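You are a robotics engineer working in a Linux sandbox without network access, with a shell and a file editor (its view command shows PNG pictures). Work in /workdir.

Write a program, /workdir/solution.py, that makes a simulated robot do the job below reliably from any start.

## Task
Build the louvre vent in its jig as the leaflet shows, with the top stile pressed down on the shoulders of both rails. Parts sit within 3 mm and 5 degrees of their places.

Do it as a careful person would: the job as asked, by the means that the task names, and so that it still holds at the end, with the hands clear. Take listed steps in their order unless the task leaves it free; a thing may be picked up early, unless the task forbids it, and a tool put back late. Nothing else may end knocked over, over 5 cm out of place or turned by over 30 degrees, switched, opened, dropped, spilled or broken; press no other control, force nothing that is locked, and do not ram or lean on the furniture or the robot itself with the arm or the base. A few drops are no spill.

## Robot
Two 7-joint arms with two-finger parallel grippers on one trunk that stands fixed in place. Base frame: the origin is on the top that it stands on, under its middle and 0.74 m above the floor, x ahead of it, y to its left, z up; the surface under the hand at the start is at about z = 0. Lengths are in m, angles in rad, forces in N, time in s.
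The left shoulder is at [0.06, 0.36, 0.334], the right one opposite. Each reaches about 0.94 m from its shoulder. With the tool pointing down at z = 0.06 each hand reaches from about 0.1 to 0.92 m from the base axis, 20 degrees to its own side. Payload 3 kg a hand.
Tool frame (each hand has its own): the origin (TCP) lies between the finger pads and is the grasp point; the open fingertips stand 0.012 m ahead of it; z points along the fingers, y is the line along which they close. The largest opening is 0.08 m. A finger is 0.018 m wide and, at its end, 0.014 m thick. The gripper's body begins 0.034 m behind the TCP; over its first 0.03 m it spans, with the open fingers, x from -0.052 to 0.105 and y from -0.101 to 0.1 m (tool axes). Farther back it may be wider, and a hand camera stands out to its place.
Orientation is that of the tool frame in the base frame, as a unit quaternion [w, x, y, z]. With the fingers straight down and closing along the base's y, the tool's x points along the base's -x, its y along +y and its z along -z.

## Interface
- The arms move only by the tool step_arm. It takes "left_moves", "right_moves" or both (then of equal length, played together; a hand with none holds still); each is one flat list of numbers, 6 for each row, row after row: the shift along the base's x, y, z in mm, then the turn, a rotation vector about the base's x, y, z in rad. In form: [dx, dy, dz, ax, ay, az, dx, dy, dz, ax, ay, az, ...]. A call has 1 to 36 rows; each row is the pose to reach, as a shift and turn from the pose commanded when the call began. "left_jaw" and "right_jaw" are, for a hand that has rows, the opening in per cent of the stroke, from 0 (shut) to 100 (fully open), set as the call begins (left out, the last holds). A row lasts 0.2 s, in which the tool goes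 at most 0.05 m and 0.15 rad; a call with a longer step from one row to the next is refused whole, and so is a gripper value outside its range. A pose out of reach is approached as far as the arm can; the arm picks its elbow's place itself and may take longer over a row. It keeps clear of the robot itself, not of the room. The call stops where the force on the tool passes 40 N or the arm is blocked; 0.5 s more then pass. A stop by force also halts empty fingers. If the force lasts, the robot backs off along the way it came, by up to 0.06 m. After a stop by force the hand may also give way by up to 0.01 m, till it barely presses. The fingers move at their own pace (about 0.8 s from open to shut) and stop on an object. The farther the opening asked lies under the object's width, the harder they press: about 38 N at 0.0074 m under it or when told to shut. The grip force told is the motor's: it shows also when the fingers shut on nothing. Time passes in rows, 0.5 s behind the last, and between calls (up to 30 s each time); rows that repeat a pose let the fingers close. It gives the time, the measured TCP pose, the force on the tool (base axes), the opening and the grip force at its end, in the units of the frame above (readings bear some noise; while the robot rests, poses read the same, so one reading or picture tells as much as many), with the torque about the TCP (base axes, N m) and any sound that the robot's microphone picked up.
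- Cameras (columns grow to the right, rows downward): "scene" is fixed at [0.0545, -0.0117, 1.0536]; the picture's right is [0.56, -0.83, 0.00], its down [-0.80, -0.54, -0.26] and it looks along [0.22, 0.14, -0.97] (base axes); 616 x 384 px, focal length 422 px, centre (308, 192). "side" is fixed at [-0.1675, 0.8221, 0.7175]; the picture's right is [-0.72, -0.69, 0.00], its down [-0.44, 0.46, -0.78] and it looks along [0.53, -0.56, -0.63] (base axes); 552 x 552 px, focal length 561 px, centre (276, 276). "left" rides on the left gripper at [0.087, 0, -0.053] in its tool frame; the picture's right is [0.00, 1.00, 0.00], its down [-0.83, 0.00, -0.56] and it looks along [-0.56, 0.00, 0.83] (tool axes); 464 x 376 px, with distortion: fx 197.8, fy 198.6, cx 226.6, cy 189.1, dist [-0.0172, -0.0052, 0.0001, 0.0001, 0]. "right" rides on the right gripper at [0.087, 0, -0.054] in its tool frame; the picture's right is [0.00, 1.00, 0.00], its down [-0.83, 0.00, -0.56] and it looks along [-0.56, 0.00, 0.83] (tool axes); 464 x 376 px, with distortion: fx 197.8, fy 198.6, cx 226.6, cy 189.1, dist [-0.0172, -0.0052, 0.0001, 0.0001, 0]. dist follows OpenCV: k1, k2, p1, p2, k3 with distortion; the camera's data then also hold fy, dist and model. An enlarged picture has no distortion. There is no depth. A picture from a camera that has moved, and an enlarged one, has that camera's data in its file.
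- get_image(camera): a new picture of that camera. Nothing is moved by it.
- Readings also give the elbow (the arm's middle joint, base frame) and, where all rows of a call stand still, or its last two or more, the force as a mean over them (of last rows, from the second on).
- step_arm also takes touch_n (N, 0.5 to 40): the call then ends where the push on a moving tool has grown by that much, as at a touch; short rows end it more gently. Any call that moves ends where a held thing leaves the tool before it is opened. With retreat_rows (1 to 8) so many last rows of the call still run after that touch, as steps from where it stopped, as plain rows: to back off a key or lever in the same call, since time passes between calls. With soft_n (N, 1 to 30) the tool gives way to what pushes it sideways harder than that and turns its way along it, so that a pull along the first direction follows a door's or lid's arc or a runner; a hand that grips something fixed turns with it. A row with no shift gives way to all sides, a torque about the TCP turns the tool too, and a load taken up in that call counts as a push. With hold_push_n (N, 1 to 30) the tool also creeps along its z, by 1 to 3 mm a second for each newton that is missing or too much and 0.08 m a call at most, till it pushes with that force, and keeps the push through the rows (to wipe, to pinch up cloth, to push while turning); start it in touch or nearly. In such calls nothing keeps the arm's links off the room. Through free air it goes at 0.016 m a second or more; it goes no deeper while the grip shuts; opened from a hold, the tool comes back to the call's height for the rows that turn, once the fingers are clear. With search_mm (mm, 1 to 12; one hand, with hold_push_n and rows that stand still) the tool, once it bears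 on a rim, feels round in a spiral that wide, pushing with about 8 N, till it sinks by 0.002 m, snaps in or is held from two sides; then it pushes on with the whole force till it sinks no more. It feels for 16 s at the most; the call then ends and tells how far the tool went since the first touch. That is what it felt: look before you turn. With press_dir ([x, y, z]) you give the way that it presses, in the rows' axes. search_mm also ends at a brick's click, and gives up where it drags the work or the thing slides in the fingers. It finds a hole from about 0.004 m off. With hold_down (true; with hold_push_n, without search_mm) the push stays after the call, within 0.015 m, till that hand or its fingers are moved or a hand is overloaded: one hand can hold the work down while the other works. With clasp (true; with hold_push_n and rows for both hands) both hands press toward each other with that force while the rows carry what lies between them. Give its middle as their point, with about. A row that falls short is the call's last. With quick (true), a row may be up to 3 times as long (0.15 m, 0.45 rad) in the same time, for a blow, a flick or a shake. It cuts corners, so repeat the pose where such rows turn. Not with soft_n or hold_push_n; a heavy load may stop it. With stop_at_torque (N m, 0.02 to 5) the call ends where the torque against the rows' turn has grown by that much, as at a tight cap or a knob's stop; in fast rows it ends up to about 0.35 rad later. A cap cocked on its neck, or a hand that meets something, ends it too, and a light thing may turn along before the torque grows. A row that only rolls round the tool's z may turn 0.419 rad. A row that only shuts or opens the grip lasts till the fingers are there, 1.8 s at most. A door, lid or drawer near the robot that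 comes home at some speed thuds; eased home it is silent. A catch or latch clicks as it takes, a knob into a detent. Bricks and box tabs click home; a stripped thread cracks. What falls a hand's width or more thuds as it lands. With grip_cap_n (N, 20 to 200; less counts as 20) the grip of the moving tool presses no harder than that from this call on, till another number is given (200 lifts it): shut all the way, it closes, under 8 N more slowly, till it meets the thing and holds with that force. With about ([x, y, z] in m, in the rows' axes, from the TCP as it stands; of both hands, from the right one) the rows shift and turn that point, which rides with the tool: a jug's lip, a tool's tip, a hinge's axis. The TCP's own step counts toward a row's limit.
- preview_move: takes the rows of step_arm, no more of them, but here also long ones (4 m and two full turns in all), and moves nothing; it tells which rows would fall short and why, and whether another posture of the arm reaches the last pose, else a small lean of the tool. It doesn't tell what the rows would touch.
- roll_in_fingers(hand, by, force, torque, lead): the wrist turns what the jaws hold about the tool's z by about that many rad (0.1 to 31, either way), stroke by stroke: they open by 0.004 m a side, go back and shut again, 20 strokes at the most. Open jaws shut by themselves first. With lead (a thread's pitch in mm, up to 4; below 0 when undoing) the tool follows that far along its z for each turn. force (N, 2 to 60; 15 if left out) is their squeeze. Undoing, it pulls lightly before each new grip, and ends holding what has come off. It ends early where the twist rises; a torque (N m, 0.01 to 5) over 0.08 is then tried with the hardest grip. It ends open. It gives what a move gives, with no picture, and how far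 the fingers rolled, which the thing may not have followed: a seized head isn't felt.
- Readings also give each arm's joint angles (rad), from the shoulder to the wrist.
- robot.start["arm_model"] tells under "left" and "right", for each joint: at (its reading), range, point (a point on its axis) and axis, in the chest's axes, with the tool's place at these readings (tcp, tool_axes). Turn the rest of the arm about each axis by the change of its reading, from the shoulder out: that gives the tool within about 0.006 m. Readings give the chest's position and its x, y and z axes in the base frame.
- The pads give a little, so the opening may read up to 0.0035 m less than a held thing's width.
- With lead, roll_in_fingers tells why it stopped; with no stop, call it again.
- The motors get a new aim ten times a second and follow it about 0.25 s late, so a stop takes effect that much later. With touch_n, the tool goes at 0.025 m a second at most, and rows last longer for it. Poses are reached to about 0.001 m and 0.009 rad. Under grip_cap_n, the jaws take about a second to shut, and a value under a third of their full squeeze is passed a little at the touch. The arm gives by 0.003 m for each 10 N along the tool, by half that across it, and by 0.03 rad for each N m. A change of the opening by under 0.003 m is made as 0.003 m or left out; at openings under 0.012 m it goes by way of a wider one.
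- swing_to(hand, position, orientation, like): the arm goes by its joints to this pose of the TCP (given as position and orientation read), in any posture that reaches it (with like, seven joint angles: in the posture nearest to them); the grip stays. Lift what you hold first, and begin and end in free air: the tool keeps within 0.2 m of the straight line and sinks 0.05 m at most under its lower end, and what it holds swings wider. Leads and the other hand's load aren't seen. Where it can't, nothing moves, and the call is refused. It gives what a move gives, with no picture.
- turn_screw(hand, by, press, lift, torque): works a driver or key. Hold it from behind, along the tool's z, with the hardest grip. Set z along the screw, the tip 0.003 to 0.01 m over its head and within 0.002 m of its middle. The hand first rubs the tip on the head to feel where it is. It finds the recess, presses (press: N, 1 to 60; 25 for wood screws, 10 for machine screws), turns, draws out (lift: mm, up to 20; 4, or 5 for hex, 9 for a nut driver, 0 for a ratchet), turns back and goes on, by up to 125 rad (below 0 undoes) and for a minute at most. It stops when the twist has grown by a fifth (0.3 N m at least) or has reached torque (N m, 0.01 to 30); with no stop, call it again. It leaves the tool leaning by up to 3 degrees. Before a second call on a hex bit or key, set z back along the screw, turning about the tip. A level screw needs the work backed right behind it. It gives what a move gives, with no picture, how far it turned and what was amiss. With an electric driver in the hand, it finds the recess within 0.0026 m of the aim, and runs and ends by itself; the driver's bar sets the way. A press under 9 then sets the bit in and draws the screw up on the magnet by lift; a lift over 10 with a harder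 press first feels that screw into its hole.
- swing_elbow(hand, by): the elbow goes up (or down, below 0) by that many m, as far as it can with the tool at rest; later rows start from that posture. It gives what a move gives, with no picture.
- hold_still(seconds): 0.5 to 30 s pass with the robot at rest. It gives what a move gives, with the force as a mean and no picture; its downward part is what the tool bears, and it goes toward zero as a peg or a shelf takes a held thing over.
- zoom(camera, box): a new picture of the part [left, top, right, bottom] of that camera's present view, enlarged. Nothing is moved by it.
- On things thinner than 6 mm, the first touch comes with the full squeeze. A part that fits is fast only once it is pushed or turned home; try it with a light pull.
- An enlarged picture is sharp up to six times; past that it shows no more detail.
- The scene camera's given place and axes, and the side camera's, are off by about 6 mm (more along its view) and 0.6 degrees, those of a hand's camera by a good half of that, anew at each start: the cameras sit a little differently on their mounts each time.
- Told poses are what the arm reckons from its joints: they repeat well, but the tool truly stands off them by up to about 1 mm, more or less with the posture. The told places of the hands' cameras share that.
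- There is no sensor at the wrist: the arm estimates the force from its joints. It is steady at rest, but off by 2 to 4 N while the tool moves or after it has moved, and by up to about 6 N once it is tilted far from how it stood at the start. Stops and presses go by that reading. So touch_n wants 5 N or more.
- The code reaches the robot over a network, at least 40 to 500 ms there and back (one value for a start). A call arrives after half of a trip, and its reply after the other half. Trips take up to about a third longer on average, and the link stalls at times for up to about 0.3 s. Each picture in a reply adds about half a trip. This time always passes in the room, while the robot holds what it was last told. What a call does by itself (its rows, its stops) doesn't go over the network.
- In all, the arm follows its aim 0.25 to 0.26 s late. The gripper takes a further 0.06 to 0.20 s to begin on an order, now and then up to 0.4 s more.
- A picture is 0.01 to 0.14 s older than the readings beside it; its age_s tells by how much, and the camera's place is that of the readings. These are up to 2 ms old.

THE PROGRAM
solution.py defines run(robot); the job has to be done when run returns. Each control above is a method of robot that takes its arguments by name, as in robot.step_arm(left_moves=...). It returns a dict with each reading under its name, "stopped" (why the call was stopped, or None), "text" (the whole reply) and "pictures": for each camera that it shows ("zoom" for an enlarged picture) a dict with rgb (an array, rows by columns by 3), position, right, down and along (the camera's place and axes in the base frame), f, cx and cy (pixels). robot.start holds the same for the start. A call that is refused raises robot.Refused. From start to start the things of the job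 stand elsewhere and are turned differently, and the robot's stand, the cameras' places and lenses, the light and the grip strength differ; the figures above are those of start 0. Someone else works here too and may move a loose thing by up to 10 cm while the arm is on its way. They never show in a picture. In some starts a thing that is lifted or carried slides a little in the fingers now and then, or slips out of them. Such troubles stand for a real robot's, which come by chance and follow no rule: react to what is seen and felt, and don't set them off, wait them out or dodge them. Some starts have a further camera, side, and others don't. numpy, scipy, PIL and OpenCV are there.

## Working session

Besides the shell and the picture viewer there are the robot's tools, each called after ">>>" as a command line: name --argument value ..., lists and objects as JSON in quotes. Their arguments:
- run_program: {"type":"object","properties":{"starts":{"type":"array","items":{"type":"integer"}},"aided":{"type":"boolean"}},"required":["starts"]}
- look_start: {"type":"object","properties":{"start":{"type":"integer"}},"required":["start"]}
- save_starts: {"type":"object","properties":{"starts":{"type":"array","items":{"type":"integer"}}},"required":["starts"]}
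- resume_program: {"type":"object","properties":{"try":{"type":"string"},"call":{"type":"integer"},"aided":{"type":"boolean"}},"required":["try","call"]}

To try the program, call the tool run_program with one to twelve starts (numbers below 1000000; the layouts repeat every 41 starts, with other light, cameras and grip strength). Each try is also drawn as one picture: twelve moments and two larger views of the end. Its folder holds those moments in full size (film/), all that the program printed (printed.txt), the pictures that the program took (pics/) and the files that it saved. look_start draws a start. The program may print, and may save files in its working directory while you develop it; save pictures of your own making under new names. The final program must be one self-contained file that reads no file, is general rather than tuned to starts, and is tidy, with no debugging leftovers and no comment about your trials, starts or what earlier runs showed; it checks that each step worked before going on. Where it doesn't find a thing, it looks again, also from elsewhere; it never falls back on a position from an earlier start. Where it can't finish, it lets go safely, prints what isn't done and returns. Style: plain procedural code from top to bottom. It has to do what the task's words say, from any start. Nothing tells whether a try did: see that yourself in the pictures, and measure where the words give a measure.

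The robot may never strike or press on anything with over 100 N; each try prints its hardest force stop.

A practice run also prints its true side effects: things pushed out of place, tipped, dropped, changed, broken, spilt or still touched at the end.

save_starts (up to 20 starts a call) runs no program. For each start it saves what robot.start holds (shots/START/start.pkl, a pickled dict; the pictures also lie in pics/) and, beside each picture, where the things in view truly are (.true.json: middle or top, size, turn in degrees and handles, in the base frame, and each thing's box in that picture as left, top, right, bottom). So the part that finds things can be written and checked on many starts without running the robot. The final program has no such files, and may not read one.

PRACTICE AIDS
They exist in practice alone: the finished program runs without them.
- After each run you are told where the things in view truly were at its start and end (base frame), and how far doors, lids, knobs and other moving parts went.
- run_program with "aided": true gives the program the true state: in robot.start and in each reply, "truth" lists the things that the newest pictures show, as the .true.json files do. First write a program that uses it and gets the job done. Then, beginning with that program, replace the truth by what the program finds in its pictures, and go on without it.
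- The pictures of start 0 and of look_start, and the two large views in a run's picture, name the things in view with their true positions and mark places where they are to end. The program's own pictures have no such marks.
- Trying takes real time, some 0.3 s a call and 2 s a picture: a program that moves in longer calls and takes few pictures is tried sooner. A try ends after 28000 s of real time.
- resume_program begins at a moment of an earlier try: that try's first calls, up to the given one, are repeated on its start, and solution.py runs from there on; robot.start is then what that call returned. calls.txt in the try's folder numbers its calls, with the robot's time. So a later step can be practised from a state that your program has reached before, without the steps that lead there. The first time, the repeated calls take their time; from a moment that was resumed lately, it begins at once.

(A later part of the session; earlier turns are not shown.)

```bash
cd /workdir; cat src/d_plan.py
```

```text
# ---------------------------------------------------------------- planning

BACK_OFF = 0.07
LIFT = 0.06
HOVER = 0.015
LEAN = 33 * DEG
LYING_THINGS = block((-1, 2), (-2, 2), (-1, 0.038))[None]


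def boxes_of(things):
    return np.concatenate([np.zeros((0, 4, 4))] + [carried(thing.pose, thing.model.boxes) for thing in things])


def work_area(job):
    """Two opposite corners of the part of the table, round the jig, over which things are handled."""
    return job.jig.pose[:3, 3] + [[-0.08, -0.4, 0], [0.24, 0.4, 0]]


def obstacles_for(job, arm, without=None):
    """What stands in this arm's way while the other one is parked; the table comes first."""
    things = [thing for thing in job.things if thing is not without]
    return np.concatenate([TABLE, CAMERA_POST, OUT_OF_BOUNDS, boxes_of(things), arm.other.base, link_boxes(arm.other, PARK)[:2]])


def body_clearance(arm, joints, hand, obstacles):
    """Room between the arm's links and the obstacles, and between the arm's own parts. 'hand' holds boxes in the tool frame."""
    links, hand = link_boxes(arm, joints), carried(tool_at(arm, joints), hand)
    own = np.concatenate([np.broadcast_to(arm.base, joints.shape[:-1] + arm.base.shape), links[..., :4, :, :]], -3)
    return np.minimum.reduce([clearance(links, obstacles), clearance(links[..., 3:, :, :], own[..., :3, :, :]),
                              clearance(hand, own), clearance(hand, np.array([arm.keep_out, arm.other.keep_out]))])


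def crowding(gap, least=0.0):
    """A cost for little room, infinite for too little."""
    return np.where(gap > least, 1.5 * np.exp(-np.maximum(gap - least, 0) / 0.006), np.inf)


def along(paths, steps=4):
    """More poses between those of each path."""
    share = np.arange(steps)[:, None] / steps
    between = moved(paths[:, :-1, None], share * difference(paths[:, :-1], paths[:, 1:])[:, :, None])
    return np.concatenate([between.reshape(len(paths), steps * (paths.shape[1] - 1), 4, 4), paths[:, -1:]], 1)


def add_postures(job, arm, paths, costs, obstacles, most=150):
    """Finds the best posture for each of the cheapest tool paths. Gives the whole costs, and the joints along each path.

    The longer a step has been tried in vain, the more chance is mixed into the costs, so that other ways get their turn.
    """
    def effort(joints):
        result = strain(arm, joints)
        good = np.isfinite(result)
        result[good] += crowding(body_clearance(arm, joints[good], GRIPPER[4:], obstacles), 0.008)
        return np.where(good, result + 0.1 * np.abs(joints - arm.joints).max(-1), np.inf)

    def best_of(joints, ratings, ranks):
        return np.take_along_axis(joints, np.argsort(ratings, 1)[:, ranks, None], 1)

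    costs = costs + np.clip(job.tries - 4, 0, 5) * job.random.random(len(costs))
    total, joints = np.full(len(paths), np.inf), np.full(paths.shape[:2] + (7,), np.nan)
    chosen = np.argsort(costs)[:min(most, np.isfinite(costs).sum())]
    if len(chosen):
        tried = postures(arm, paths[chosen, 1])
        tried = best_of(tried, strain(arm, tried), np.r_[0:12, 12:48:2])
        tried = best_of(tried, effort(tried), [0, 1, 3, 7])
        tried = [follow(arm, tried, paths[chosen, :1]), tried]
        for k in range(2, paths.shape[1]):
            tried.append(follow(arm, tried[-1], paths[chosen, k, None]))
        tried = np.stack(tried, 2)
        efforts = effort(tried).max(2)
        total[chosen], joints[chosen] = costs[chosen] + efforts.min(1), tried[np.arange(len(chosen)), efforts.argmin(1)]
    return total, joints


def plan_picks(job, arm, part, places, numbers, most=150):
    """For the part at these places and its grips of these numbers: the cost, the opening to come with and the joints to start from."""
    model, obstacles = part.model, obstacles_for(job, arm, part)
    tools = places @ model.grips[numbers]
    paths = np.stack([tools @ shift(z=-BACK_OFF), tools, raised(tools, LIFT)], 1)
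    costs, openings = np.full(len(tools), np.inf), np.zeros(len(tools))
    usable = np.flatnonzero((tools[:, 2, 2] < -0.2) & (clearance(gripper_boxes(model.grips[numbers], model.widths[numbers] + 0.006), model.boxes) > 0.002))
    for spare, risk in ((0.018, 0.0), (0.012, 0.3), (0.007, 1.0)):
        opening = model.widths[numbers[usable]] + spare
        hands = gripper_boxes(along(paths[usable], 3), opening[:, None])
        cost = model.grip_costs[numbers[usable]] + risk + crowding(clearance(hands, obstacles[1:]).min(1))
        better = (cost < costs[usable]) & (clearance(hands[:, 3], TABLE) > 0)
        costs[usable[better]], openings[usable[better]] = cost[better], opening[better]
    costs, joints = add_postures(job, arm, paths, costs + 1 + tools[:, 2, 2], obstacles, most)
    return Record(costs=costs, openings=openings, joints=joints[:, 0])


def plan_puts(job, arm, part, seats, depth, grips, widths, lean):
    """For each grip: the cost of lowering the part by 'depth' into the best seat, that seat, the way in and its first joints."""
    model, obstacles = part.model, obstacles_for(job, arm, part)
    seats = (seats[:, None] @ model.symmetries).reshape(-1, 4, 4)
    ways = 0.045 * SIDES
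    hovers = np.repeat(raised(seats, depth + HOVER), len(ways), 0)
    entries = raised(hovers @ pose(np.tile(ways, (len(seats), 1))), 0.04 if depth < 0.02 else 0.005)
    seats = np.repeat(seats, len(ways), 0)
    entry_costs = crowding(clearance(carried(entries, model.boxes), obstacles), 0.012)
    entry_costs[clearance(carried(along(np.stack([entries, hovers], 1)), model.boxes), obstacles).min(1) < 0.003] = np.inf

    upright = (seats[:, None] @ grips)[..., 2, 2]
    s, g = np.nonzero((upright < -np.cos(lean)) & np.isfinite(entry_costs)[:, None])
    plan = Record(costs=np.full(len(grips), np.inf), seats={}, entries={}, joints={})
    if len(s):
        tools = seats[s] @ grips[g]
        paths = np.stack([entries[s] @ grips[g], hovers[s] @ grips[g], tools, tools @ shift(z=-0.05)], 1)
        gaps = clearance(gripper_boxes(paths, widths[g, None] + 0.004), obstacles)
        off_centre = length((tools - seats[s])[:, :2, 3])
        costs = entry_costs[s] + 0.5 * crowding(gaps.min(1), -0.002) + crowding(gaps[:, 0], 0.008) + 10 * (1 + upright[s, g]) + 15 * off_centre
        costs, joints = add_postures(job, arm, paths, costs, obstacles)
        for k in np.argsort(-costs):
            plan.costs[g[k]], plan.seats[g[k]], plan.entries[g[k]], plan.joints[g[k]] = costs[k], seats[s[k]], entries[s[k]], joints[k, 0]
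    return plan


def plan_meeting(job, giver, part, given, taken):
    """Where one hand can pass the part to the other: the cost, and the joints that both start from."""
    model, arms, random = part.model, (giver, giver.other), job.random
    meetings = pose(random.uniform(*work_area(job) + np.outer((0.14, 0.4), Z), (20000, 3)), Rotation.from_quat(random.normal(size=(20000, 4))).as_matrix())
    tools = [meetings @ given, meetings @ taken]
    wrists = [apply(tool, [(0, 0, -0.21)])[:, 0] for tool in tools]
    over_work = np.exp(-(length((meetings - job.jig.pose)[:, :2, 3]) / 0.25) ** 2)
    costs = 6 * meetings[:, 2, 3] + 1.5 * over_work
    guess = costs + 8 * np.maximum(0.2 - (wrists[0] - wrists[1])[:, 1] * np.sign(giver.points[0, 1]), 0)
    for arm, tool, wrist in zip(arms, tools, wrists):
        guess += 60 * (length(wrist - arm.points[0]) - 0.52) ** 2 + 20 * np.maximum(0.24 - wrist[:, 2], 0) + 3 * np.maximum(tool[:, 2, 2], 0)
    chosen = np.argsort(guess)[:250]
    costs = costs[chosen] + crowding(clearance(carried(meetings[chosen], model.boxes), obstacles_for(job, giver, part)), 0.02)
    joints = []
    for arm, tool, backs in zip(arms, tools, ((0, -BACK_OFF), (-BACK_OFF, 0))):
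        paths, obstacles = tool[chosen, None] @ shift(z=np.array(backs)), obstacles_for(job, arm, part)
        costs = costs + crowding(clearance(gripper_boxes(paths, 0.06), obstacles).min(1), 0.02)
        costs, found = add_postures(job, arm, paths, costs, obstacles)
        joints.append(found)
    good = np.flatnonzero(np.isfinite(costs))
    giving, taking = joints[0][good, :, None], joints[1][good, None]
    for arm, these, those in ((arms[0], giving, taking), (arms[1], taking, giving)):
        body = np.concatenate([link_boxes(arm.other, those), gripper_boxes(tool_at(arm.other, those), 0.06)], -3)
        costs[good] += crowding(clearance(link_boxes(arm, these), body).min((1, 2)), 0.008)
    best = np.argmin(costs)
    return Record(cost=costs[best], giver=joints[0][best, 0], taker=joints[1][best, 0])


def plan_transfer(job, part, step):
    """The cheapest way to bring the part into a seat of this step: with one hand, from hand to hand, or else there and back again."""
    model, holders = part.model, [arm for arm in job.arms if arm.load is part]
    grips = np.concatenate([model.grips, [arm.grip for arm in holders] or np.zeros((0, 4, 4))])
    widths, numbers = np.r_[model.widths, [arm.width for arm in holders]], np.arange(len(model.grips))
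    puts = {arm: plan_puts(job, arm, part, step.seats, step.depth, grips, widths, LEAN) for arm in job.arms}
    if holders:
        picks = {arm: Record(costs=np.r_[numbers + np.inf, 0 if arm in holders else np.inf]) for arm in job.arms}
    else:
        picks = {arm: plan_picks(job, arm, part, part.pose, numbers) for arm in job.arms}

    def passing(given, onward):
        taken = np.argsort(onward + model.grip_costs)[:min(np.isfinite(onward).sum(), 60)]
        hands = [gripper_boxes(grips[k], widths[k] + spare) for k, spare in ((given, 0.012), (taken, 0.024))]
        return taken, onward[taken] + model.grip_costs[taken] + 2 * crowding(clearance(hands[0][:, None], hands[1]), 0.012)

    direct = {arm: picks[arm].costs + puts[arm].costs for arm in job.arms}
    plans = [Record(cost=costs.min(), arm=arm, given=costs.argmin(), meeting=None) for arm, costs in direct.items()]
    onward = {arm: puts[arm].costs[numbers] for arm in job.arms}
    for _ in range(2):
        pairs = []
        for arm in job.arms:
            given = np.flatnonzero(np.isfinite(picks[arm].costs))
            taken, costs = passing(given, onward[arm.other])
            pairs += [(picks[arm].costs[given[i]] + costs[i, j], arm, given[i], taken[j]) for i, j in np.argwhere(np.isfinite(costs))]
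        pairs.sort(key=lambda pair: pair[0])
        for cost, arm, given, taken in pairs[:8] + pairs[8::max(len(pairs) // 12, 1)]:
            if min(known.cost for known in plans) > cost + 8:
                meeting = plan_meeting(job, arm, part, grips[given], grips[taken])
                plans.append(Record(cost=cost + meeting.cost + 2, arm=arm, given=given, taken=taken, meeting=meeting))
        best = min(plans, key=lambda known: known.cost)
        if np.isfinite(best.cost):
            best.picks, best.puts = picks[best.arm], puts[best.arm]
            return best
        onward = {arm: passing(numbers, onward[arm.other])[1].min(1, initial=np.inf) + 6 for arm in job.arms}
    return None


def plan_drag(job, part, step):
    """How shut fingertips can draw a lying part to where it can be gripped, or nearer to such a place. None if they cannot."""
    model, lengthwise = part.model, np.argmax(part.model.half)
    obstacles = np.concatenate([obstacles_for(job, job.arms[0], part)[1:], job.arms[0].base])
    angles, distances = np.array(list(itertools.product(np.arange(0, 360, 22.5) * DEG, (0.02, 0.03, 0.04, 0.055, 0.075, 0.1, 0.14, 0.19)))).T
    slides = shift(distances * np.cos(angles), distances * np.sin(angles))
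    ends = slides @ part.pose
    rubbing = clearance(carried(raised(along(np.stack([np.broadcast_to(part.pose, ends.shape), ends], 1), 10), 0.002), model.boxes), obstacles)
    free = (rubbing.min(1) > np.minimum(rubbing[:, 0], 0.004) - 0.001) & np.all(np.abs(ends - job.jig.pose)[:, :2, 3] < [0.32, 0.52], 1)
    slides, ends = slides[free], ends[free]
    from_above = np.argsort(model.grip_costs + 12 * (part.pose @ model.grips)[:, 2, 2])[:12]
    if not len(ends) or abs(part.pose[2, lengthwise]) > 0.5:
        return None
    room = clearance(gripper_boxes(ends[:, None] @ model.grips[from_above], model.widths[from_above] + 0.018), obstacles).max(1)
    gripping = np.full(len(ends), 13.0)
    for arm in job.arms:
        puts = plan_puts(job, arm, part, step.seats, step.depth, model.grips[from_above], model.widths[from_above], LEAN)
        picks = plan_picks(job, arm, part, np.repeat(ends, len(from_above), 0), np.tile(from_above, len(ends)), 600)
        gripping = np.minimum(gripping, (picks.costs.reshape(len(ends), -1) + np.minimum(puts.costs, 5)).min(1))
    worth = gripping - 150 * np.minimum(room, 0.02) + 4 * length(ends[:, :3, 3] - work_area(job).mean(0)) + 6 * distances[free]

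    shares, yaws, tilts = np.array(list(itertools.product((0, -0.3, 0.3, -0.6, 0.6), np.arange(0, 360, 22.5) * DEG, np.array(TILTS[:5]) * DEG))).T
    height = np.delete(np.abs(part.pose[2, :3]) * model.half, lengthwise).sum() + 0.009 * np.abs(np.sin(tilts)) + 0.014 * abs(part.pose[2, lengthwise])
    spots = part.pose[:3, 3] + np.outer(shares * model.half[lengthwise], part.pose[:3, lengthwise]) + np.outer(height, Z)
    tools = pose(spots) @ turn(Z, yaws) @ turn(Y, np.pi + tilts) @ shift(z=-0.012)
    touches, best = np.stack([tools @ shift(z=-BACK_OFF), tools], 1), Record(cost=np.inf)
    for arm in job.arms:
        obstacles = obstacles_for(job, arm, part)

        def rated(paths, costs):
            gaps = clearance(gripper_boxes(along(paths, 3), 0.0), obstacles[1:]).min(1)
            return add_postures(job, arm, paths, costs + crowding(gaps, 0.001), obstacles, 400)

        handling = 4 * np.abs(shares) + 3 * np.abs(tilts)
        t, s = np.array(list(itertools.product(np.argsort(rated(touches, handling)[0])[:12], range(len(slides))))).T
        costs, joints = rated(np.concatenate([touches[t], slides[s, None] @ touches[t, ::-1]], 1), handling[t] + worth[s])
        n = costs.argmin()
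        if costs[n] < best.cost:
            best = Record(cost=costs[n], arm=arm, joints=joints[n, 0], spot=inv(part.pose) @ tools[t[n]], slide=slides[s[n]])
    return best if np.isfinite(best.cost) else None


def plan_press(job, part, spot):
    """The arm that presses on this spot of the part with shut fingertips, and its joints above the spot."""
    tools = pose(spot) @ turn(Z, np.arange(0, 360, 15) * DEG) @ turn(Y, np.pi) @ shift(z=-0.012)
    paths, plans = np.stack([raised(tools, 0.035), tools], 1), []
    for arm in job.arms:
        obstacles = obstacles_for(job, arm, part)
        costs, joints = add_postures(job, arm, paths, crowding(clearance(gripper_boxes(tools, 0.0), obstacles), -0.012), obstacles)
        plans.append((costs.min() + np.abs(arm.other.joints - PARK).max(), arm, joints[costs.argmin(), 0]))
    cost, arm, joints = min(plans, key=lambda plan: plan[0])
    if not np.isfinite(cost):
        raise Setback(f"no hand can press on the {part.model.name}")
    return arm, joints


def plan_looks(job, arm, points, covers, distance, count):
    """Stations (cost, joints) from which the arm's camera sees the points, each from another side."""
    yaw, tilt, roll = job.random.uniform((-np.pi, 0, -np.pi), (np.pi, 45 * DEG, np.pi), (300, 3)).T
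    cameras = pose(points.mean(0)) @ turn(Z, yaw) @ turn(X, np.pi + tilt) @ turn(Z, roll) @ shift(z=-distance) @ turn(X, -10 * DEG)
    tools, obstacles = cameras @ inv(MOUNT), obstacles_for(job, arm)
    blocked = hidden(np.tile(points, (len(tools), 1)), np.repeat(cameras[:, :3, 3], len(points), 0), covers).reshape(len(tools), -1).mean(1)
    costs = 4 * blocked + crowding(clearance(gripper_boxes(tools, 0.08), obstacles), 0.025)
    costs, joints = add_postures(job, arm, np.stack([tools, tools], 1), costs, obstacles, 100)
    stations, here = [], arm.joints
    while len(stations) < count and np.isfinite(costs).any():
        best = np.argmin(costs + np.nan_to_num(0.5 * np.abs(joints[:, 0] - here).max(1)))
        here = joints[best, 0]
        stations.append((costs[best], here))
        costs = costs + 2 * np.exp(-(length(difference(cameras[best], cameras)[:, 3:]) / (60 * DEG)) ** 2)
        costs = costs + 3 * np.exp(-(length((cameras - cameras[best])[:, :3, 3]) / distance / (30 * DEG)) ** 2)
    return stations


def load_boxes(arm):
    """The hand and what it holds, in the tool frame."""
    hand = gripper_boxes(np.eye(4), arm.opening)
    return np.concatenate([hand, carried(inv(arm.grip), arm.load.model.boxes)]) if arm.load else hand


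def plan_route(job, arm, goal):
    """Postures through which the arm gets to the goal joints by straight joint moves, clear of everything.

    Routes are grown from both ends till two meet. A load stays low and over the work area, where it can be found again if it falls.
    """
    other, hand, random = arm.other, load_boxes(arm), job.random
    things = [thing for thing in job.things if thing is not arm.load and thing is not other.load]
    obstacles = np.concatenate([LYING_THINGS, CAMERA_POST, OUT_OF_BOUNDS, boxes_of(things), other.base, link_boxes(other, other.joints),
                                carried(tool_at(other, other.joints), load_boxes(other))])

    def room(joints):
        return np.minimum(clearance(carried(tool_at(arm, joints), hand), obstacles), body_clearance(arm, joints, hand, obstacles))

    def advance(start, target):
        way = np.linspace(start, target, int(length(target - start) / 0.025) + 2)
        free = room(way) > np.minimum((end_gaps - 0.002 + 0.03 * length(way[:, None] - ends)).min(1), 0.027 - 0.015 * leniency)
        if arm.load:
            places, marks = tool_at(arm, way)[:, :3, 3], np.r_[end_tools[:, :3, 3], [work_area(job).mean(0) + 0.22 * Z]]
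            free &= np.maximum(marks.min(0) - places, places - marks.max(0)).max(1) < 0.04 + 0.4 * leniency ** 2
        return target if free.all() else way[max(free.argmin() - 2, 0)]

    def shortened(route):
        stops, kept = np.concatenate([np.linspace(a, b, 3, endpoint=False) for a, b in zip(route, route[1:])] + [route[-1:]]), [0]
        while kept[-1] < len(stops) - 1:
            ahead = range(len(stops) - 1, kept[-1] + 1, -1)
            kept.append(next((k for k in ahead if np.all(advance(stops[kept[-1]], stops[k]) == stops[k])), kept[-1] + 1))
        return stops[kept]

    ends = np.array([arm.joints, goal])
    end_tools, end_gaps, lifted = tool_at(arm, ends), room(ends), [ends]
    for height in (0.04, 0.08, 0.13, 0.19, 0.26):
        lifted.append(follow(arm, lifted[-1], raised(end_tools, height)))
    trees = [[ends[:1]], [ends[1:]]]
    for attempt, leniency in enumerate(np.linspace(0, 1, 600)):
        side = attempt % 2
        if attempt < 2 * len(lifted):
            target = lifted[attempt // 2][side]
        elif attempt % 4 < 2:
            target = trees[side][random.integers(len(trees[side]))][-1] + random.normal(size=7) * 0.25
        else:
            target = random.dirichlet((1, 1, 0.7)) @ np.r_[ends, [PARK * [1, 1, 0, 1, 0, 1, 1]]] + random.normal(size=7) * random.uniform(0, 0.7)
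        if np.isfinite(strain(arm, target)):
            for tree in (trees[side], trees[1 - side]):
                route = min(tree, key=lambda route: length(route[-1] - target))
                target = advance(route[-1], target)
                tree.append(np.r_[route, [target]] if np.any(target != route[-1]) else route)
            if np.all(trees[0][-1][-1] == trees[1][-1][-1]):
                return shortened(shortened(np.r_[trees[1][-1], trees[0][-1][-2::-1]])[::-1])[1:]
    raise Setback(f"no free way for the {arm.name} arm")
```

```bash
cd /workdir; cat src/e_fit.py src/f_find.py src/g_act.py
```

```text
# ---------------------------------------------------------------- measuring things in pictures

TINTS = dict(wood=(0.28, -0.45), slat=(0.31, -0.39), green=(-0.11, -0.27))


def project(view, points):
    """The pixels at which a view shows the points, and their distance along it."""
    local = (points - view.pose[:3, 3]) @ view.pose[:3, :3]
    return view.centre + view.f * local[..., :2] / np.maximum(local[..., 2:], 0.01), local[..., 2]


def rays(view, pixels):
    return np.c_[(pixels - view.centre) / view.f, np.ones(len(pixels))] @ view.pose[:3, :3].T


def in_frame(view, pixels, border=0):
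    return np.all((pixels >= border) & (pixels <= np.array(view.rgb.shape[1::-1]) - 1 - border), axis=-1)


def sample(image, pixels):
    pixels = np.clip(pixels, -9, 9999).astype(np.float32)
    return cv2.remap(image, pixels[..., 0], pixels[..., 1], cv2.INTER_LINEAR)


def likeness(rgb, colour):
    """How well white-balanced pixels (1 is the table's brightness) match a colour, from 0 to 1."""
    if colour == "paper":
        return np.clip((rgb[..., 1] - 0.6) / 0.3, 0, 1)
    rgb, tint = rgb + 0.02, np.array(TINTS[colour], np.float32)
    red, blue = np.log(rgb[..., 0] / rgb[..., 1]), np.log(rgb[..., 2] / rgb[..., 1])
    depth = (red * tint[0] + blue * tint[1]) / (tint @ tint)
    stray = (red * tint[1] - blue * tint[0]) / length(tint)
    score = np.clip((depth - 0.3) / 0.3, 0, 1) * np.clip((0.22 - np.abs(stray)) / 0.1, 0, 1)
    return score * np.clip((1.05 - rgb[..., 1]) / 0.3, 0, 1) if colour == "slat" else score


def visible_samples(model, T, view, covers):
    """Points on the model's edges that the view shows, their edges' numbers, and how these edges' faces are turned to it."""
    edges, eye = model.edges, view.pose[:3, 3]
    local_eye = apply(inv(T), eye)
    counts = np.round(length(edges[:, 1] - edges[:, 0]) / max(6 * length(local_eye) / view.f, MM)).astype(int)
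    index = np.repeat(np.arange(len(edges)), counts)
    share = np.concatenate([np.arange(1, n + 1) / (n + 1) for n in counts])
    points = edges[index, 0] + share[:, None] * (edges[index, 1] - edges[index, 0])
    toward = unit(local_eye - points)
    facing = dot(edges[index, 2:], toward[:, None])
    keep = np.where(model.hollow[index], (facing[:, 0] > 0.12) & (toward[:, 2] * np.sign(points[:, 2]) > 0.3), facing.max(1) > 0.12)
    pixels, depth = project(view, apply(T, points))
    keep &= in_frame(view, pixels, 5) & (depth > 0.02)
    for k in range(1 + model.owner.max()):
        keep[keep] &= ~(hidden(points[keep], local_eye, model.boxes[k, None]) & (model.owner[index[keep]] != k))
    keep[keep] &= ~hidden(apply(T, points[keep]), eye, np.concatenate([covers, view.covers]))
    return points[keep], index[keep], facing[keep]


def edge_candidates(model, T, view, covers, spread):
    """Searches across each visible edge of the model for the edges in the picture that it may be."""
    points, index, facing = visible_samples(model, T, view, covers)
    if len(points) < 4:
        return None
    edges, rows = model.edges[index], np.arange(len(points))
    pixels, depth = project(view, apply(T, points))
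    tangent = unit(project(view, apply(T, points + 0.01 * (edges[:, 1] - edges[:, 0])))[0] - pixels)
    front, back = edges[rows, 2 + facing.argmax(1)], edges[rows, 3 - facing.argmax(1)]
    inward = project(view, apply(T, points + MM * unit(front * dot(front, back)[:, None] - back)))[0] - pixels
    normal = tangent[:, ::-1] * [1, -1]
    normal *= np.where(dot(inward, normal) > 0, -1, 1)[:, None]
    outline = (facing.min(1) < 0) & ~model.hollow[index]
    ends = outline & (np.abs(unit(edges[:, 1] - edges[:, 0])[:, model.half.argmax()]) < 0.5)

    gradient = np.c_[normal, -dot(normal, pixels - view.centre) / view.f] * (view.f / depth)[:, None] @ view.pose[:3, :3].T
    jacobian = np.c_[gradient, np.cross(points @ T[:3, :3].T, gradient)]
    reach = int(np.clip(3 * length(jacobian @ spread).max() + 3, 4, 90))

    steps = np.arange(-reach - 4, reach + 5)
    line = pixels[:, None] + steps[None, :, None] * normal[:, None]
    profile = np.mean([sample(view.rgb, line + k * tangent[:, None]) for k in (-2, -1, 0, 1, 2)], 0)
    contrast = length(profile[:, 2:] - profile[:, :-2]) / (profile[:, 1:-1].mean(2) + 0.15)
    before, middle, after = contrast[:, 2:-4], contrast[:, 3:-3], contrast[:, 4:-2]
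    match = likeness(profile, model.colour)
    inside, outside = np.maximum(match[:, 2:-6], match[:, 1:-7]), match[:, 7:-1]
    weight = middle ** 2 / (middle ** 2 + 0.08 ** 2) * inside * np.where(outline[:, None], 1 - 0.55 * outside, 0.6)
    weight *= (middle > before) & (middle >= after) & in_frame(view, line[:, 4:-4], 3)
    offset = steps[4:-4] + 0.5 * (before - after) / np.minimum(before - 2 * middle + after, -1e-6)
    best = np.argsort(-weight, axis=1)[:, :6]
    return outline, ends, jacobian, np.take_along_axis(offset, best, 1), np.take_along_axis(weight, best, 1)


def nearest_edges(offsets, weights, expected, width):
    """For each guess and sample: the offset of the likeliest edge, and its weight."""
    weights = weights * np.exp(-0.5 * ((offsets - expected[..., None]) / width) ** 2)
    return offsets[np.arange(len(offsets)), weights.argmax(-1)], weights.max(-1)


def doubt(shift_mm, turn_deg, axes=np.eye(3), lever=(0, 0, 0)):
    """Likely errors of a pose along 'axes', as columns. It turns about the point that lies 'lever' from its origin."""
    spread = np.zeros((6, 6))
    spread[:3, :3], spread[3:, 3:] = axes * np.multiply(shift_mm, MM), axes * np.multiply(turn_deg, DEG)
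    spread[:3, 3:] = np.cross(lever, spread[3:, 3:].T).T
    return spread


def fit(model, T, views, spread, covers):
    """Lays the model's edges on those in the views. Gives the pose, a merit, and the shares of its outline and ends that were found."""
    random = np.random.default_rng(0)
    state, rest = np.zeros(6), 1.0
    for guesses in (48, 12, 1):
        found = [edge_candidates(model, moved(T, spread @ state), view, covers, spread * rest) for view in views]
        if not any(found):
            return Record(pose=T, outline=0.0, ends=0.0, merit=-np.inf, count=0)
        outline, ends, effect, offsets, weights = map(np.concatenate, zip(*filter(None, found)))
        jacobian = effect @ spread
        trials = random.normal(size=(guesses, 6)) * rest * 1.2
        trials[0] = 0
        for width in np.r_[np.geomspace(np.clip(np.median(length(jacobian)) * rest * 0.6, 1.5, 14), 1, 10), 1, 1]:
            offset, weight = nearest_edges(offsets, weights, trials @ jacobian.T, width)
            weighted = (weight * 0.3 / width ** 2)[..., None] * jacobian
            trials = np.linalg.solve(weighted.swapaxes(1, 2) @ jacobian + np.eye(6), (np.einsum("gnj,gn->gj", weighted, offset) - state)[..., None])[..., 0]
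        weight = nearest_edges(offsets, weights, trials @ jacobian.T, 1.2)[1]
        best = np.argmax(weight.sum(1) - 1.5 * dot(trials + state, trials + state))
        state, weight, rest = state + trials[best], weight[best], rest * 0.2
    seen = weight > 0.15
    ends_share = (seen[ends].sum() + 2) / (ends.sum() + 3)
    return Record(pose=moved(T, spread @ state), merit=np.sum(weight - 0.12), information=(0.3 * weight[:, None] * effect).T @ effect,
                  outline=min(seen[outline].sum() / (outline.sum() + 3), ends_share + 0.3), count=outline.sum(), ends=ends_share)


# ---------------------------------------------------------------- finding things

def masked(view, boxes):
    """The pixels in which the view shows any of the boxes."""
    height, width = view.rgb.shape[:2]
    pixels = np.stack(np.meshgrid(np.arange(1, width, 3), np.arange(1, height, 3)), -1)
    mask = hidden(view.pose[:3, 3] + 2 * rays(view, pixels.reshape(-1, 2)), view.pose[:3, 3], boxes)
    return cv2.resize(mask.reshape(pixels.shape[:2]).astype(np.float32), (width, height)) > 0.2


def evidence(view, model, known):
    """How each pixel speaks for a further thing of this kind, from -1 to 1. For the leaflet it is the contrast of the print."""
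    if model is LEAFLET:
        grey = np.log(view.rgb[..., 2] + 0.1)
        result = np.tanh(8 * (cv2.GaussianBlur(grey, (0, 0), 1.5) - cv2.GaussianBlur(grey, (0, 0), 7)))
    else:
        match = {colour: likeness(view.rgb, colour) for colour in TINTS}
        result = match[model.colour] * (1 - 0.6 * cv2.GaussianBlur(match[model.colour], (0, 0), view.f / 10)) + np.maximum.reduce(list(match.values())) - 1
        known = [thing for thing in known if (thing.model.colour == "green") == (model.colour == "green")]
    result[masked(view, np.concatenate([view.covers, boxes_of(known)]))] = 0
    return cv2.GaussianBlur(result.astype(np.float32), (0, 0), 1)


def reach_down(model, T):
    """How far the part reaches below its middle."""
    return -(T[..., 2, :3] @ model.edges[~model.hollow, 0].T).min(-1)


def lying(model, states):
    """Poses for rows of x, y, height of the lowest point, yaw, pitch and roll."""
    x, y, lift, yaw, pitch, roll = np.moveaxis(states, -1, 0)
    T = flat(x, y, lift, yaw) @ turn(Y, pitch) @ turn(X, roll) @ model.rest
    return T if model is LEAFLET else raised(T, reach_down(model, T))


def skin(model):
    """Points spread evenly just inside the model's edges."""
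    edges = model.edges[~model.hollow, :2]
    lengths = length(edges[:, 1] - edges[:, 0])
    marks = np.c_[lengths.cumsum() - lengths, lengths.cumsum() - 1e-9].ravel()
    return 0.92 * np.stack([np.interp(np.linspace(0, lengths.sum(), 40), marks, edges[..., k].ravel()) for k in range(3)], -1)


def seen_at(views, maps, points):
    """What each view's map holds where it shows the points."""
    return np.array([sample(image, project(view, points)[0]) for view, image in zip(views, maps)])


def search(model, views, known):
    """The poses at which a further thing of this kind best explains the views, best first."""
    random, count = np.random.default_rng(len(known)), 12000
    maps, spots = [evidence(view, model, known) for view in views], skin(model)
    free = np.array([1, 1, 1, 1, 1, 1] if len(model.grips) else [1, 1, 0, 1, 0, 0])
    states = random.uniform((0.1, -0.5, -0.25, -np.pi, -np.pi / 2, -np.pi / 2), (0.8, 0.6, 0.15, np.pi, np.pi / 2, np.pi / 2), (count, 6)) * free
    states[:, 2] = np.maximum(states[:, 2], 0) ** 2 / 0.15
    states[::2, 2:] = states[::2, 2:] * [0, 1, 0, 0] + np.outer(random.integers(2, size=count // 2), [0, 0, 0, np.pi / 2]) * free[2:]
    if model is LEAFLET:
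        states[:, 3] /= 5
        spots = random.uniform(-0.9, 0.9, (250, 3)) * model.half
    else:
        eyes, ways = [], []
        for view, image in zip(views, maps):
            ways.append(rays(view, np.argwhere(image > 0.3)[:, ::-1]))
            eyes.append(np.tile(view.pose[:3, 3], (len(ways[-1]), 1)))
        eyes, ways = np.concatenate(eyes), np.concatenate(ways)
        on_table = np.flatnonzero((ways[:, 2] < 0) & np.all(np.abs((eyes - ways * (eyes / ways)[:, 2:])[:, :2] - [0.35, 0.08]) < [0.5, 0.68], 1))
        if not len(on_table):
            return []
        chosen = random.choice(on_table, count)
        states[:, :2] = (eyes[chosen] + ways[chosen] * ((lying(model, states)[:, 2, 3] - eyes[chosen, 2]) / ways[chosen, 2])[:, None])[:, :2]

    def rate(states):
        values = seen_at(views, maps, apply(lying(model, states), spots))
        score = (values.sum(0) ** 2 - (values ** 2).sum(0)).mean(1) if model is LEAFLET else values.mean((0, 2))
        return score - 0.02 * np.tanh(states[:, 2] / 0.01 + np.abs(states[:, 4]) / 0.1) - 0.3 * states[:, 2]

    def best_apart(states, scores, most):
        poses, kept = lying(model, states), []
        marks = np.c_[poses[:, :3, 3], 0.03 * np.cos(2 * states[:, 3]), 0.03 * np.sin(2 * states[:, 3])]
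        while len(kept) < most and np.isfinite(scores).any():
            kept.append(scores.argmax())
            scores = np.where(length(marks - marks[kept[-1]]) < 0.03, -np.inf, scores)
        return states[kept]

    states = best_apart(states, rate(states), 40)
    for size in np.geomspace(1, 0.1, 16):
        steps = random.normal(size=(len(states), 24, 6)) * [0.015, 0.015, 0.015, 0.15, 0.2, 0.4] * free * size
        tried = states[:, None] + steps * (random.random(steps.shape) < np.linspace(0, 0.9, 24)[:, None])
        tried[..., 2] = np.maximum(tried[..., 2], 0)
        states = tried[np.arange(len(tried)), rate(tried.reshape(-1, 6)).reshape(len(tried), -1).argmax(1)]
    return lying(model, best_apart(states, rate(states), 4))


def measure(model, T, views, covers, rough=1.0):
    """Fits a thing that stands or lies somewhere near T, trying each way that it may be rolled."""
    level = doubt(np.array([3, 3, 1.5]) * rough, np.array([0.2, 0.2, 2]) * rough)
    if len(model.grips):
        T = T @ inv(model.rest)
        square = pose(T[:3, 3] * [1, 1, 0], axes_along(Z, np.cross(Z, T[:3, 0]) + 1e-9))
        tilted = pose(T[:3, 3], axes_along(np.cross(T[:3, 0], square[:3, 1]), square[:3, 1]))
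        rolls = turn(X, np.arange(8 // len(model.symmetries)) * np.pi / 2) @ model.rest
        starts = raised(square @ rolls, reach_down(model, rolls)) if abs(T[2, 0]) < 0.2 and T[2, 3] < 0.04 else []
    else:
        starts = T @ shift(y=np.arange(-3, 4) * 0.02 if model is LEAFLET else np.zeros(1))
    results = [fit(model, start, views, level, covers) for start in starts]
    for result in results:
        result.merit *= 1.15
    if len(model.grips) and all(result.outline < 0.8 for result in results):
        free = doubt(3 * rough, np.array([10, 2, 2]) * rough, T[:3, :3])
        results += [fit(model, start, views, free, covers) for start in np.concatenate([T @ rolls, tilted @ rolls])]
    return max(results, key=lambda result: result.merit)


# ---------------------------------------------------------------- moving and looking

def forget(job, thing):
    """Marks a thing as one to be looked for, first round the place where it was."""
    job.things.remove(thing)
    job.last_seen, job.searches = thing.pose[:3, 3] * [1, 1, 0], 0


def note(job, reply):
    """Takes in the readings, and raises where a held part has gone."""
    job.stopped = reply.get("stopped")
    if "left the tool" in (job.stopped or ""):
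        name = "right" if "right" in job.stopped else "left"
        reply = job.robot.step_arm(**{name + "_moves": [0.0] * 24, name + "_jaw": 0})
    for arm in job.arms:
        w, x, y, z = reply[arm.name + "_orientation"]
        arm.told = pose(reply[arm.name + "_position"], Rotation.from_quat([x, y, z, w]).as_matrix())
        arm.joints, arm.force = np.array(reply[arm.name + "_joint angles"]), np.array(reply[arm.name + "_force"])
        arm.opening = reply[arm.name + "_finger_gap"]
        if arm.load:
            arm.load.pose = arm.told @ inv(arm.grip)
    for arm in job.arms:
        if arm.load and arm.opening < 0.4 * arm.width:
            part, arm.load, arm.aim = arm.load, None, arm.told
            if arm.other.load is not part:
                forget(job, part)
            raise Setback(f"the {part.model.name} slipped out of the {arm.name} hand")


def go(job, arm, goal, step=0.015, rest=0, opening=None, **options):
    """Moves the tool straight to the goal, or through a list of poses. Tells whether it got there without a stop."""
    start, rows = arm.aim, [arm.aim]
    for end in np.reshape(goal, (-1, 4, 4)):
        way = difference(rows[-1], end)
        count = int(np.ceil(max(length(way[:3]) / step, length(way[3:]) / (6 * min(step, 0.02)), 0.5)))
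        rows += list(moved(rows[-1], np.outer(np.arange(1, count + 1) / count, way)))
    rows = rows[1:] + rows[-1:] * rest
    rows = np.array(rows)[np.unique(np.linspace(0, len(rows) - 1, 36).round().astype(int))]
    options[arm.name + "_moves"] = (difference(start, rows) * [1000, 1000, 1000, 1, 1, 1]).ravel().tolist()
    if opening is not None:
        options[arm.name + "_jaw"] = float(np.clip(opening / 0.08 * 100, 0, 100))
    note(job, job.robot.step_arm(**options))
    way, got = difference(start, rows[-1]), difference(start, arm.told)
    arm.aim = moved(start, way * dot(got[:3], way[:3]) / max(dot(way[:3], way[:3]), 1e-9)) if job.stopped else rows[-1]
    if length(difference(arm.aim, arm.told)[:3]) > 0.002:
        arm.aim = arm.told
    return not job.stopped and length(difference(rows[-1], arm.told)[:3]) < 0.005


def feel(job, arm, goal, force=8.0, step=0.005):
    """Moves slowly toward the goal till something is touched. Gives how far short of it the tool ends."""
    go(job, arm, goal, step=step, touch_n=force)
    return length((goal - arm.told)[:3, 3])


def set_jaws(job, arm, opening):
    go(job, arm, arm.aim, rest=2, opening=opening)


def swing(job, arm, joints):
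    """One straight joint move, in halves where the tool would stray too far from a straight line."""
    tools = tool_at(arm, np.linspace(arm.joints, joints, 21))
    places = tools[:, :3, 3]
    if length(places - np.linspace(places[0], places[-1], 21)).max() > 0.15 or places[:, 2].min() < places[[0, -1], 2].min() - 0.035:
        swing(job, arm, (arm.joints + joints) / 2)
        swing(job, arm, joints)
        return
    x, y, z, w = Rotation.from_matrix(tools[-1, :3, :3]).as_quat().tolist()
    note(job, job.robot.swing_to(hand=arm.name, position=places[-1].tolist(), orientation=[w, x, y, z], like=joints.tolist()))
    arm.aim = arm.told if job.stopped else tools[-1]
    if job.stopped or length(arm.told[:3, 3] - places[-1]) > 0.005:
        raise Setback(f"the {arm.name} arm was stopped on its way: {job.stopped}")


def travel(job, arm, joints):
    if np.abs(arm.joints - joints).max() > 0.01:
        for waypoint in plan_route(job, arm, joints):
            swing(job, arm, waypoint)


def park(job, arm):
    if np.abs(arm.joints - PARK).max() > 0.15:
        travel(job, arm, PARK)


def look(job, arm, points=None):
    """A view from the hand's camera: all of it, or enlarged round the points."""
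    lens = arm.lens
    size, corner = np.array(lens["rgb"].shape[1::-1], float), np.zeros(2)
    extent = size
    if points is not None:
        pixels = np.clip(project(Record(pose=arm.told @ MOUNT, f=lens["f"], centre=np.array([lens["cx"], lens["cy"]])), points)[0], 0, size)
        extent = size * np.clip(1.15 * (np.ptp(pixels, axis=0) / size).max() + 0.04, 0.2, 1)
        corner = np.clip((pixels.min(0) + pixels.max(0) - extent) / 2, 0, size - extent)
    picture = job.robot.zoom(camera=arm.name, box=np.r_[np.ceil(corner), np.floor(corner + extent)].tolist())["pictures"]["zoom"]
    told = pose(picture["position"], Rotation.from_matrix(np.array([picture["right"], picture["down"], picture["along"]]).T).as_matrix())
    covers = [gripper_boxes(arm.told, arm.opening)[:5], link_boxes(arm, arm.joints)[:4], arm.base, CAMERA_POST,
              gripper_boxes(arm.other.told, arm.other.opening), link_boxes(arm.other, arm.other.joints), arm.other.base]
    view = Record(arm=arm, told=told, pose=told @ arm.correction, f=picture["f"], centre=np.array([picture["cx"], picture["cy"]]) - 0.5,
                  rgb=cv2.GaussianBlur(picture["rgb"].astype(np.float32), (0, 0), 0.6), covers=np.concatenate(covers))
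    if arm.white is None:
        arm.white = table_colour(view)
    view.rgb /= arm.white
    return view


def table_colour(view):
    """The colour of the bare, grey table in a view of it."""
    spots = np.stack(np.meshgrid(np.linspace(0.12, 0.55, 60), np.linspace(-0.4, 0.5, 120), 0), -1).reshape(-1, 3)
    pixels = project(view, spots)[0]
    colours = sample(view.rgb, pixels[None, in_frame(view, pixels) & ~hidden(spots, view.pose[:3, 3], view.covers)])[0] + 1
    warmth = colours[:, 0] / colours[:, 2]
    return np.median(colours[warmth < np.quantile(warmth, 0.6)], axis=0)


def looking_down(x, y, z, yaw, tilt):
    """The tool pose whose camera stands at x, y, z and looks 'tilt' off straight down, toward 'yaw'."""
    return flat(x, y, z, yaw - np.pi / 2) @ turn(X, np.pi + tilt) @ turn(Z, np.pi) @ inv(MOUNT)
```

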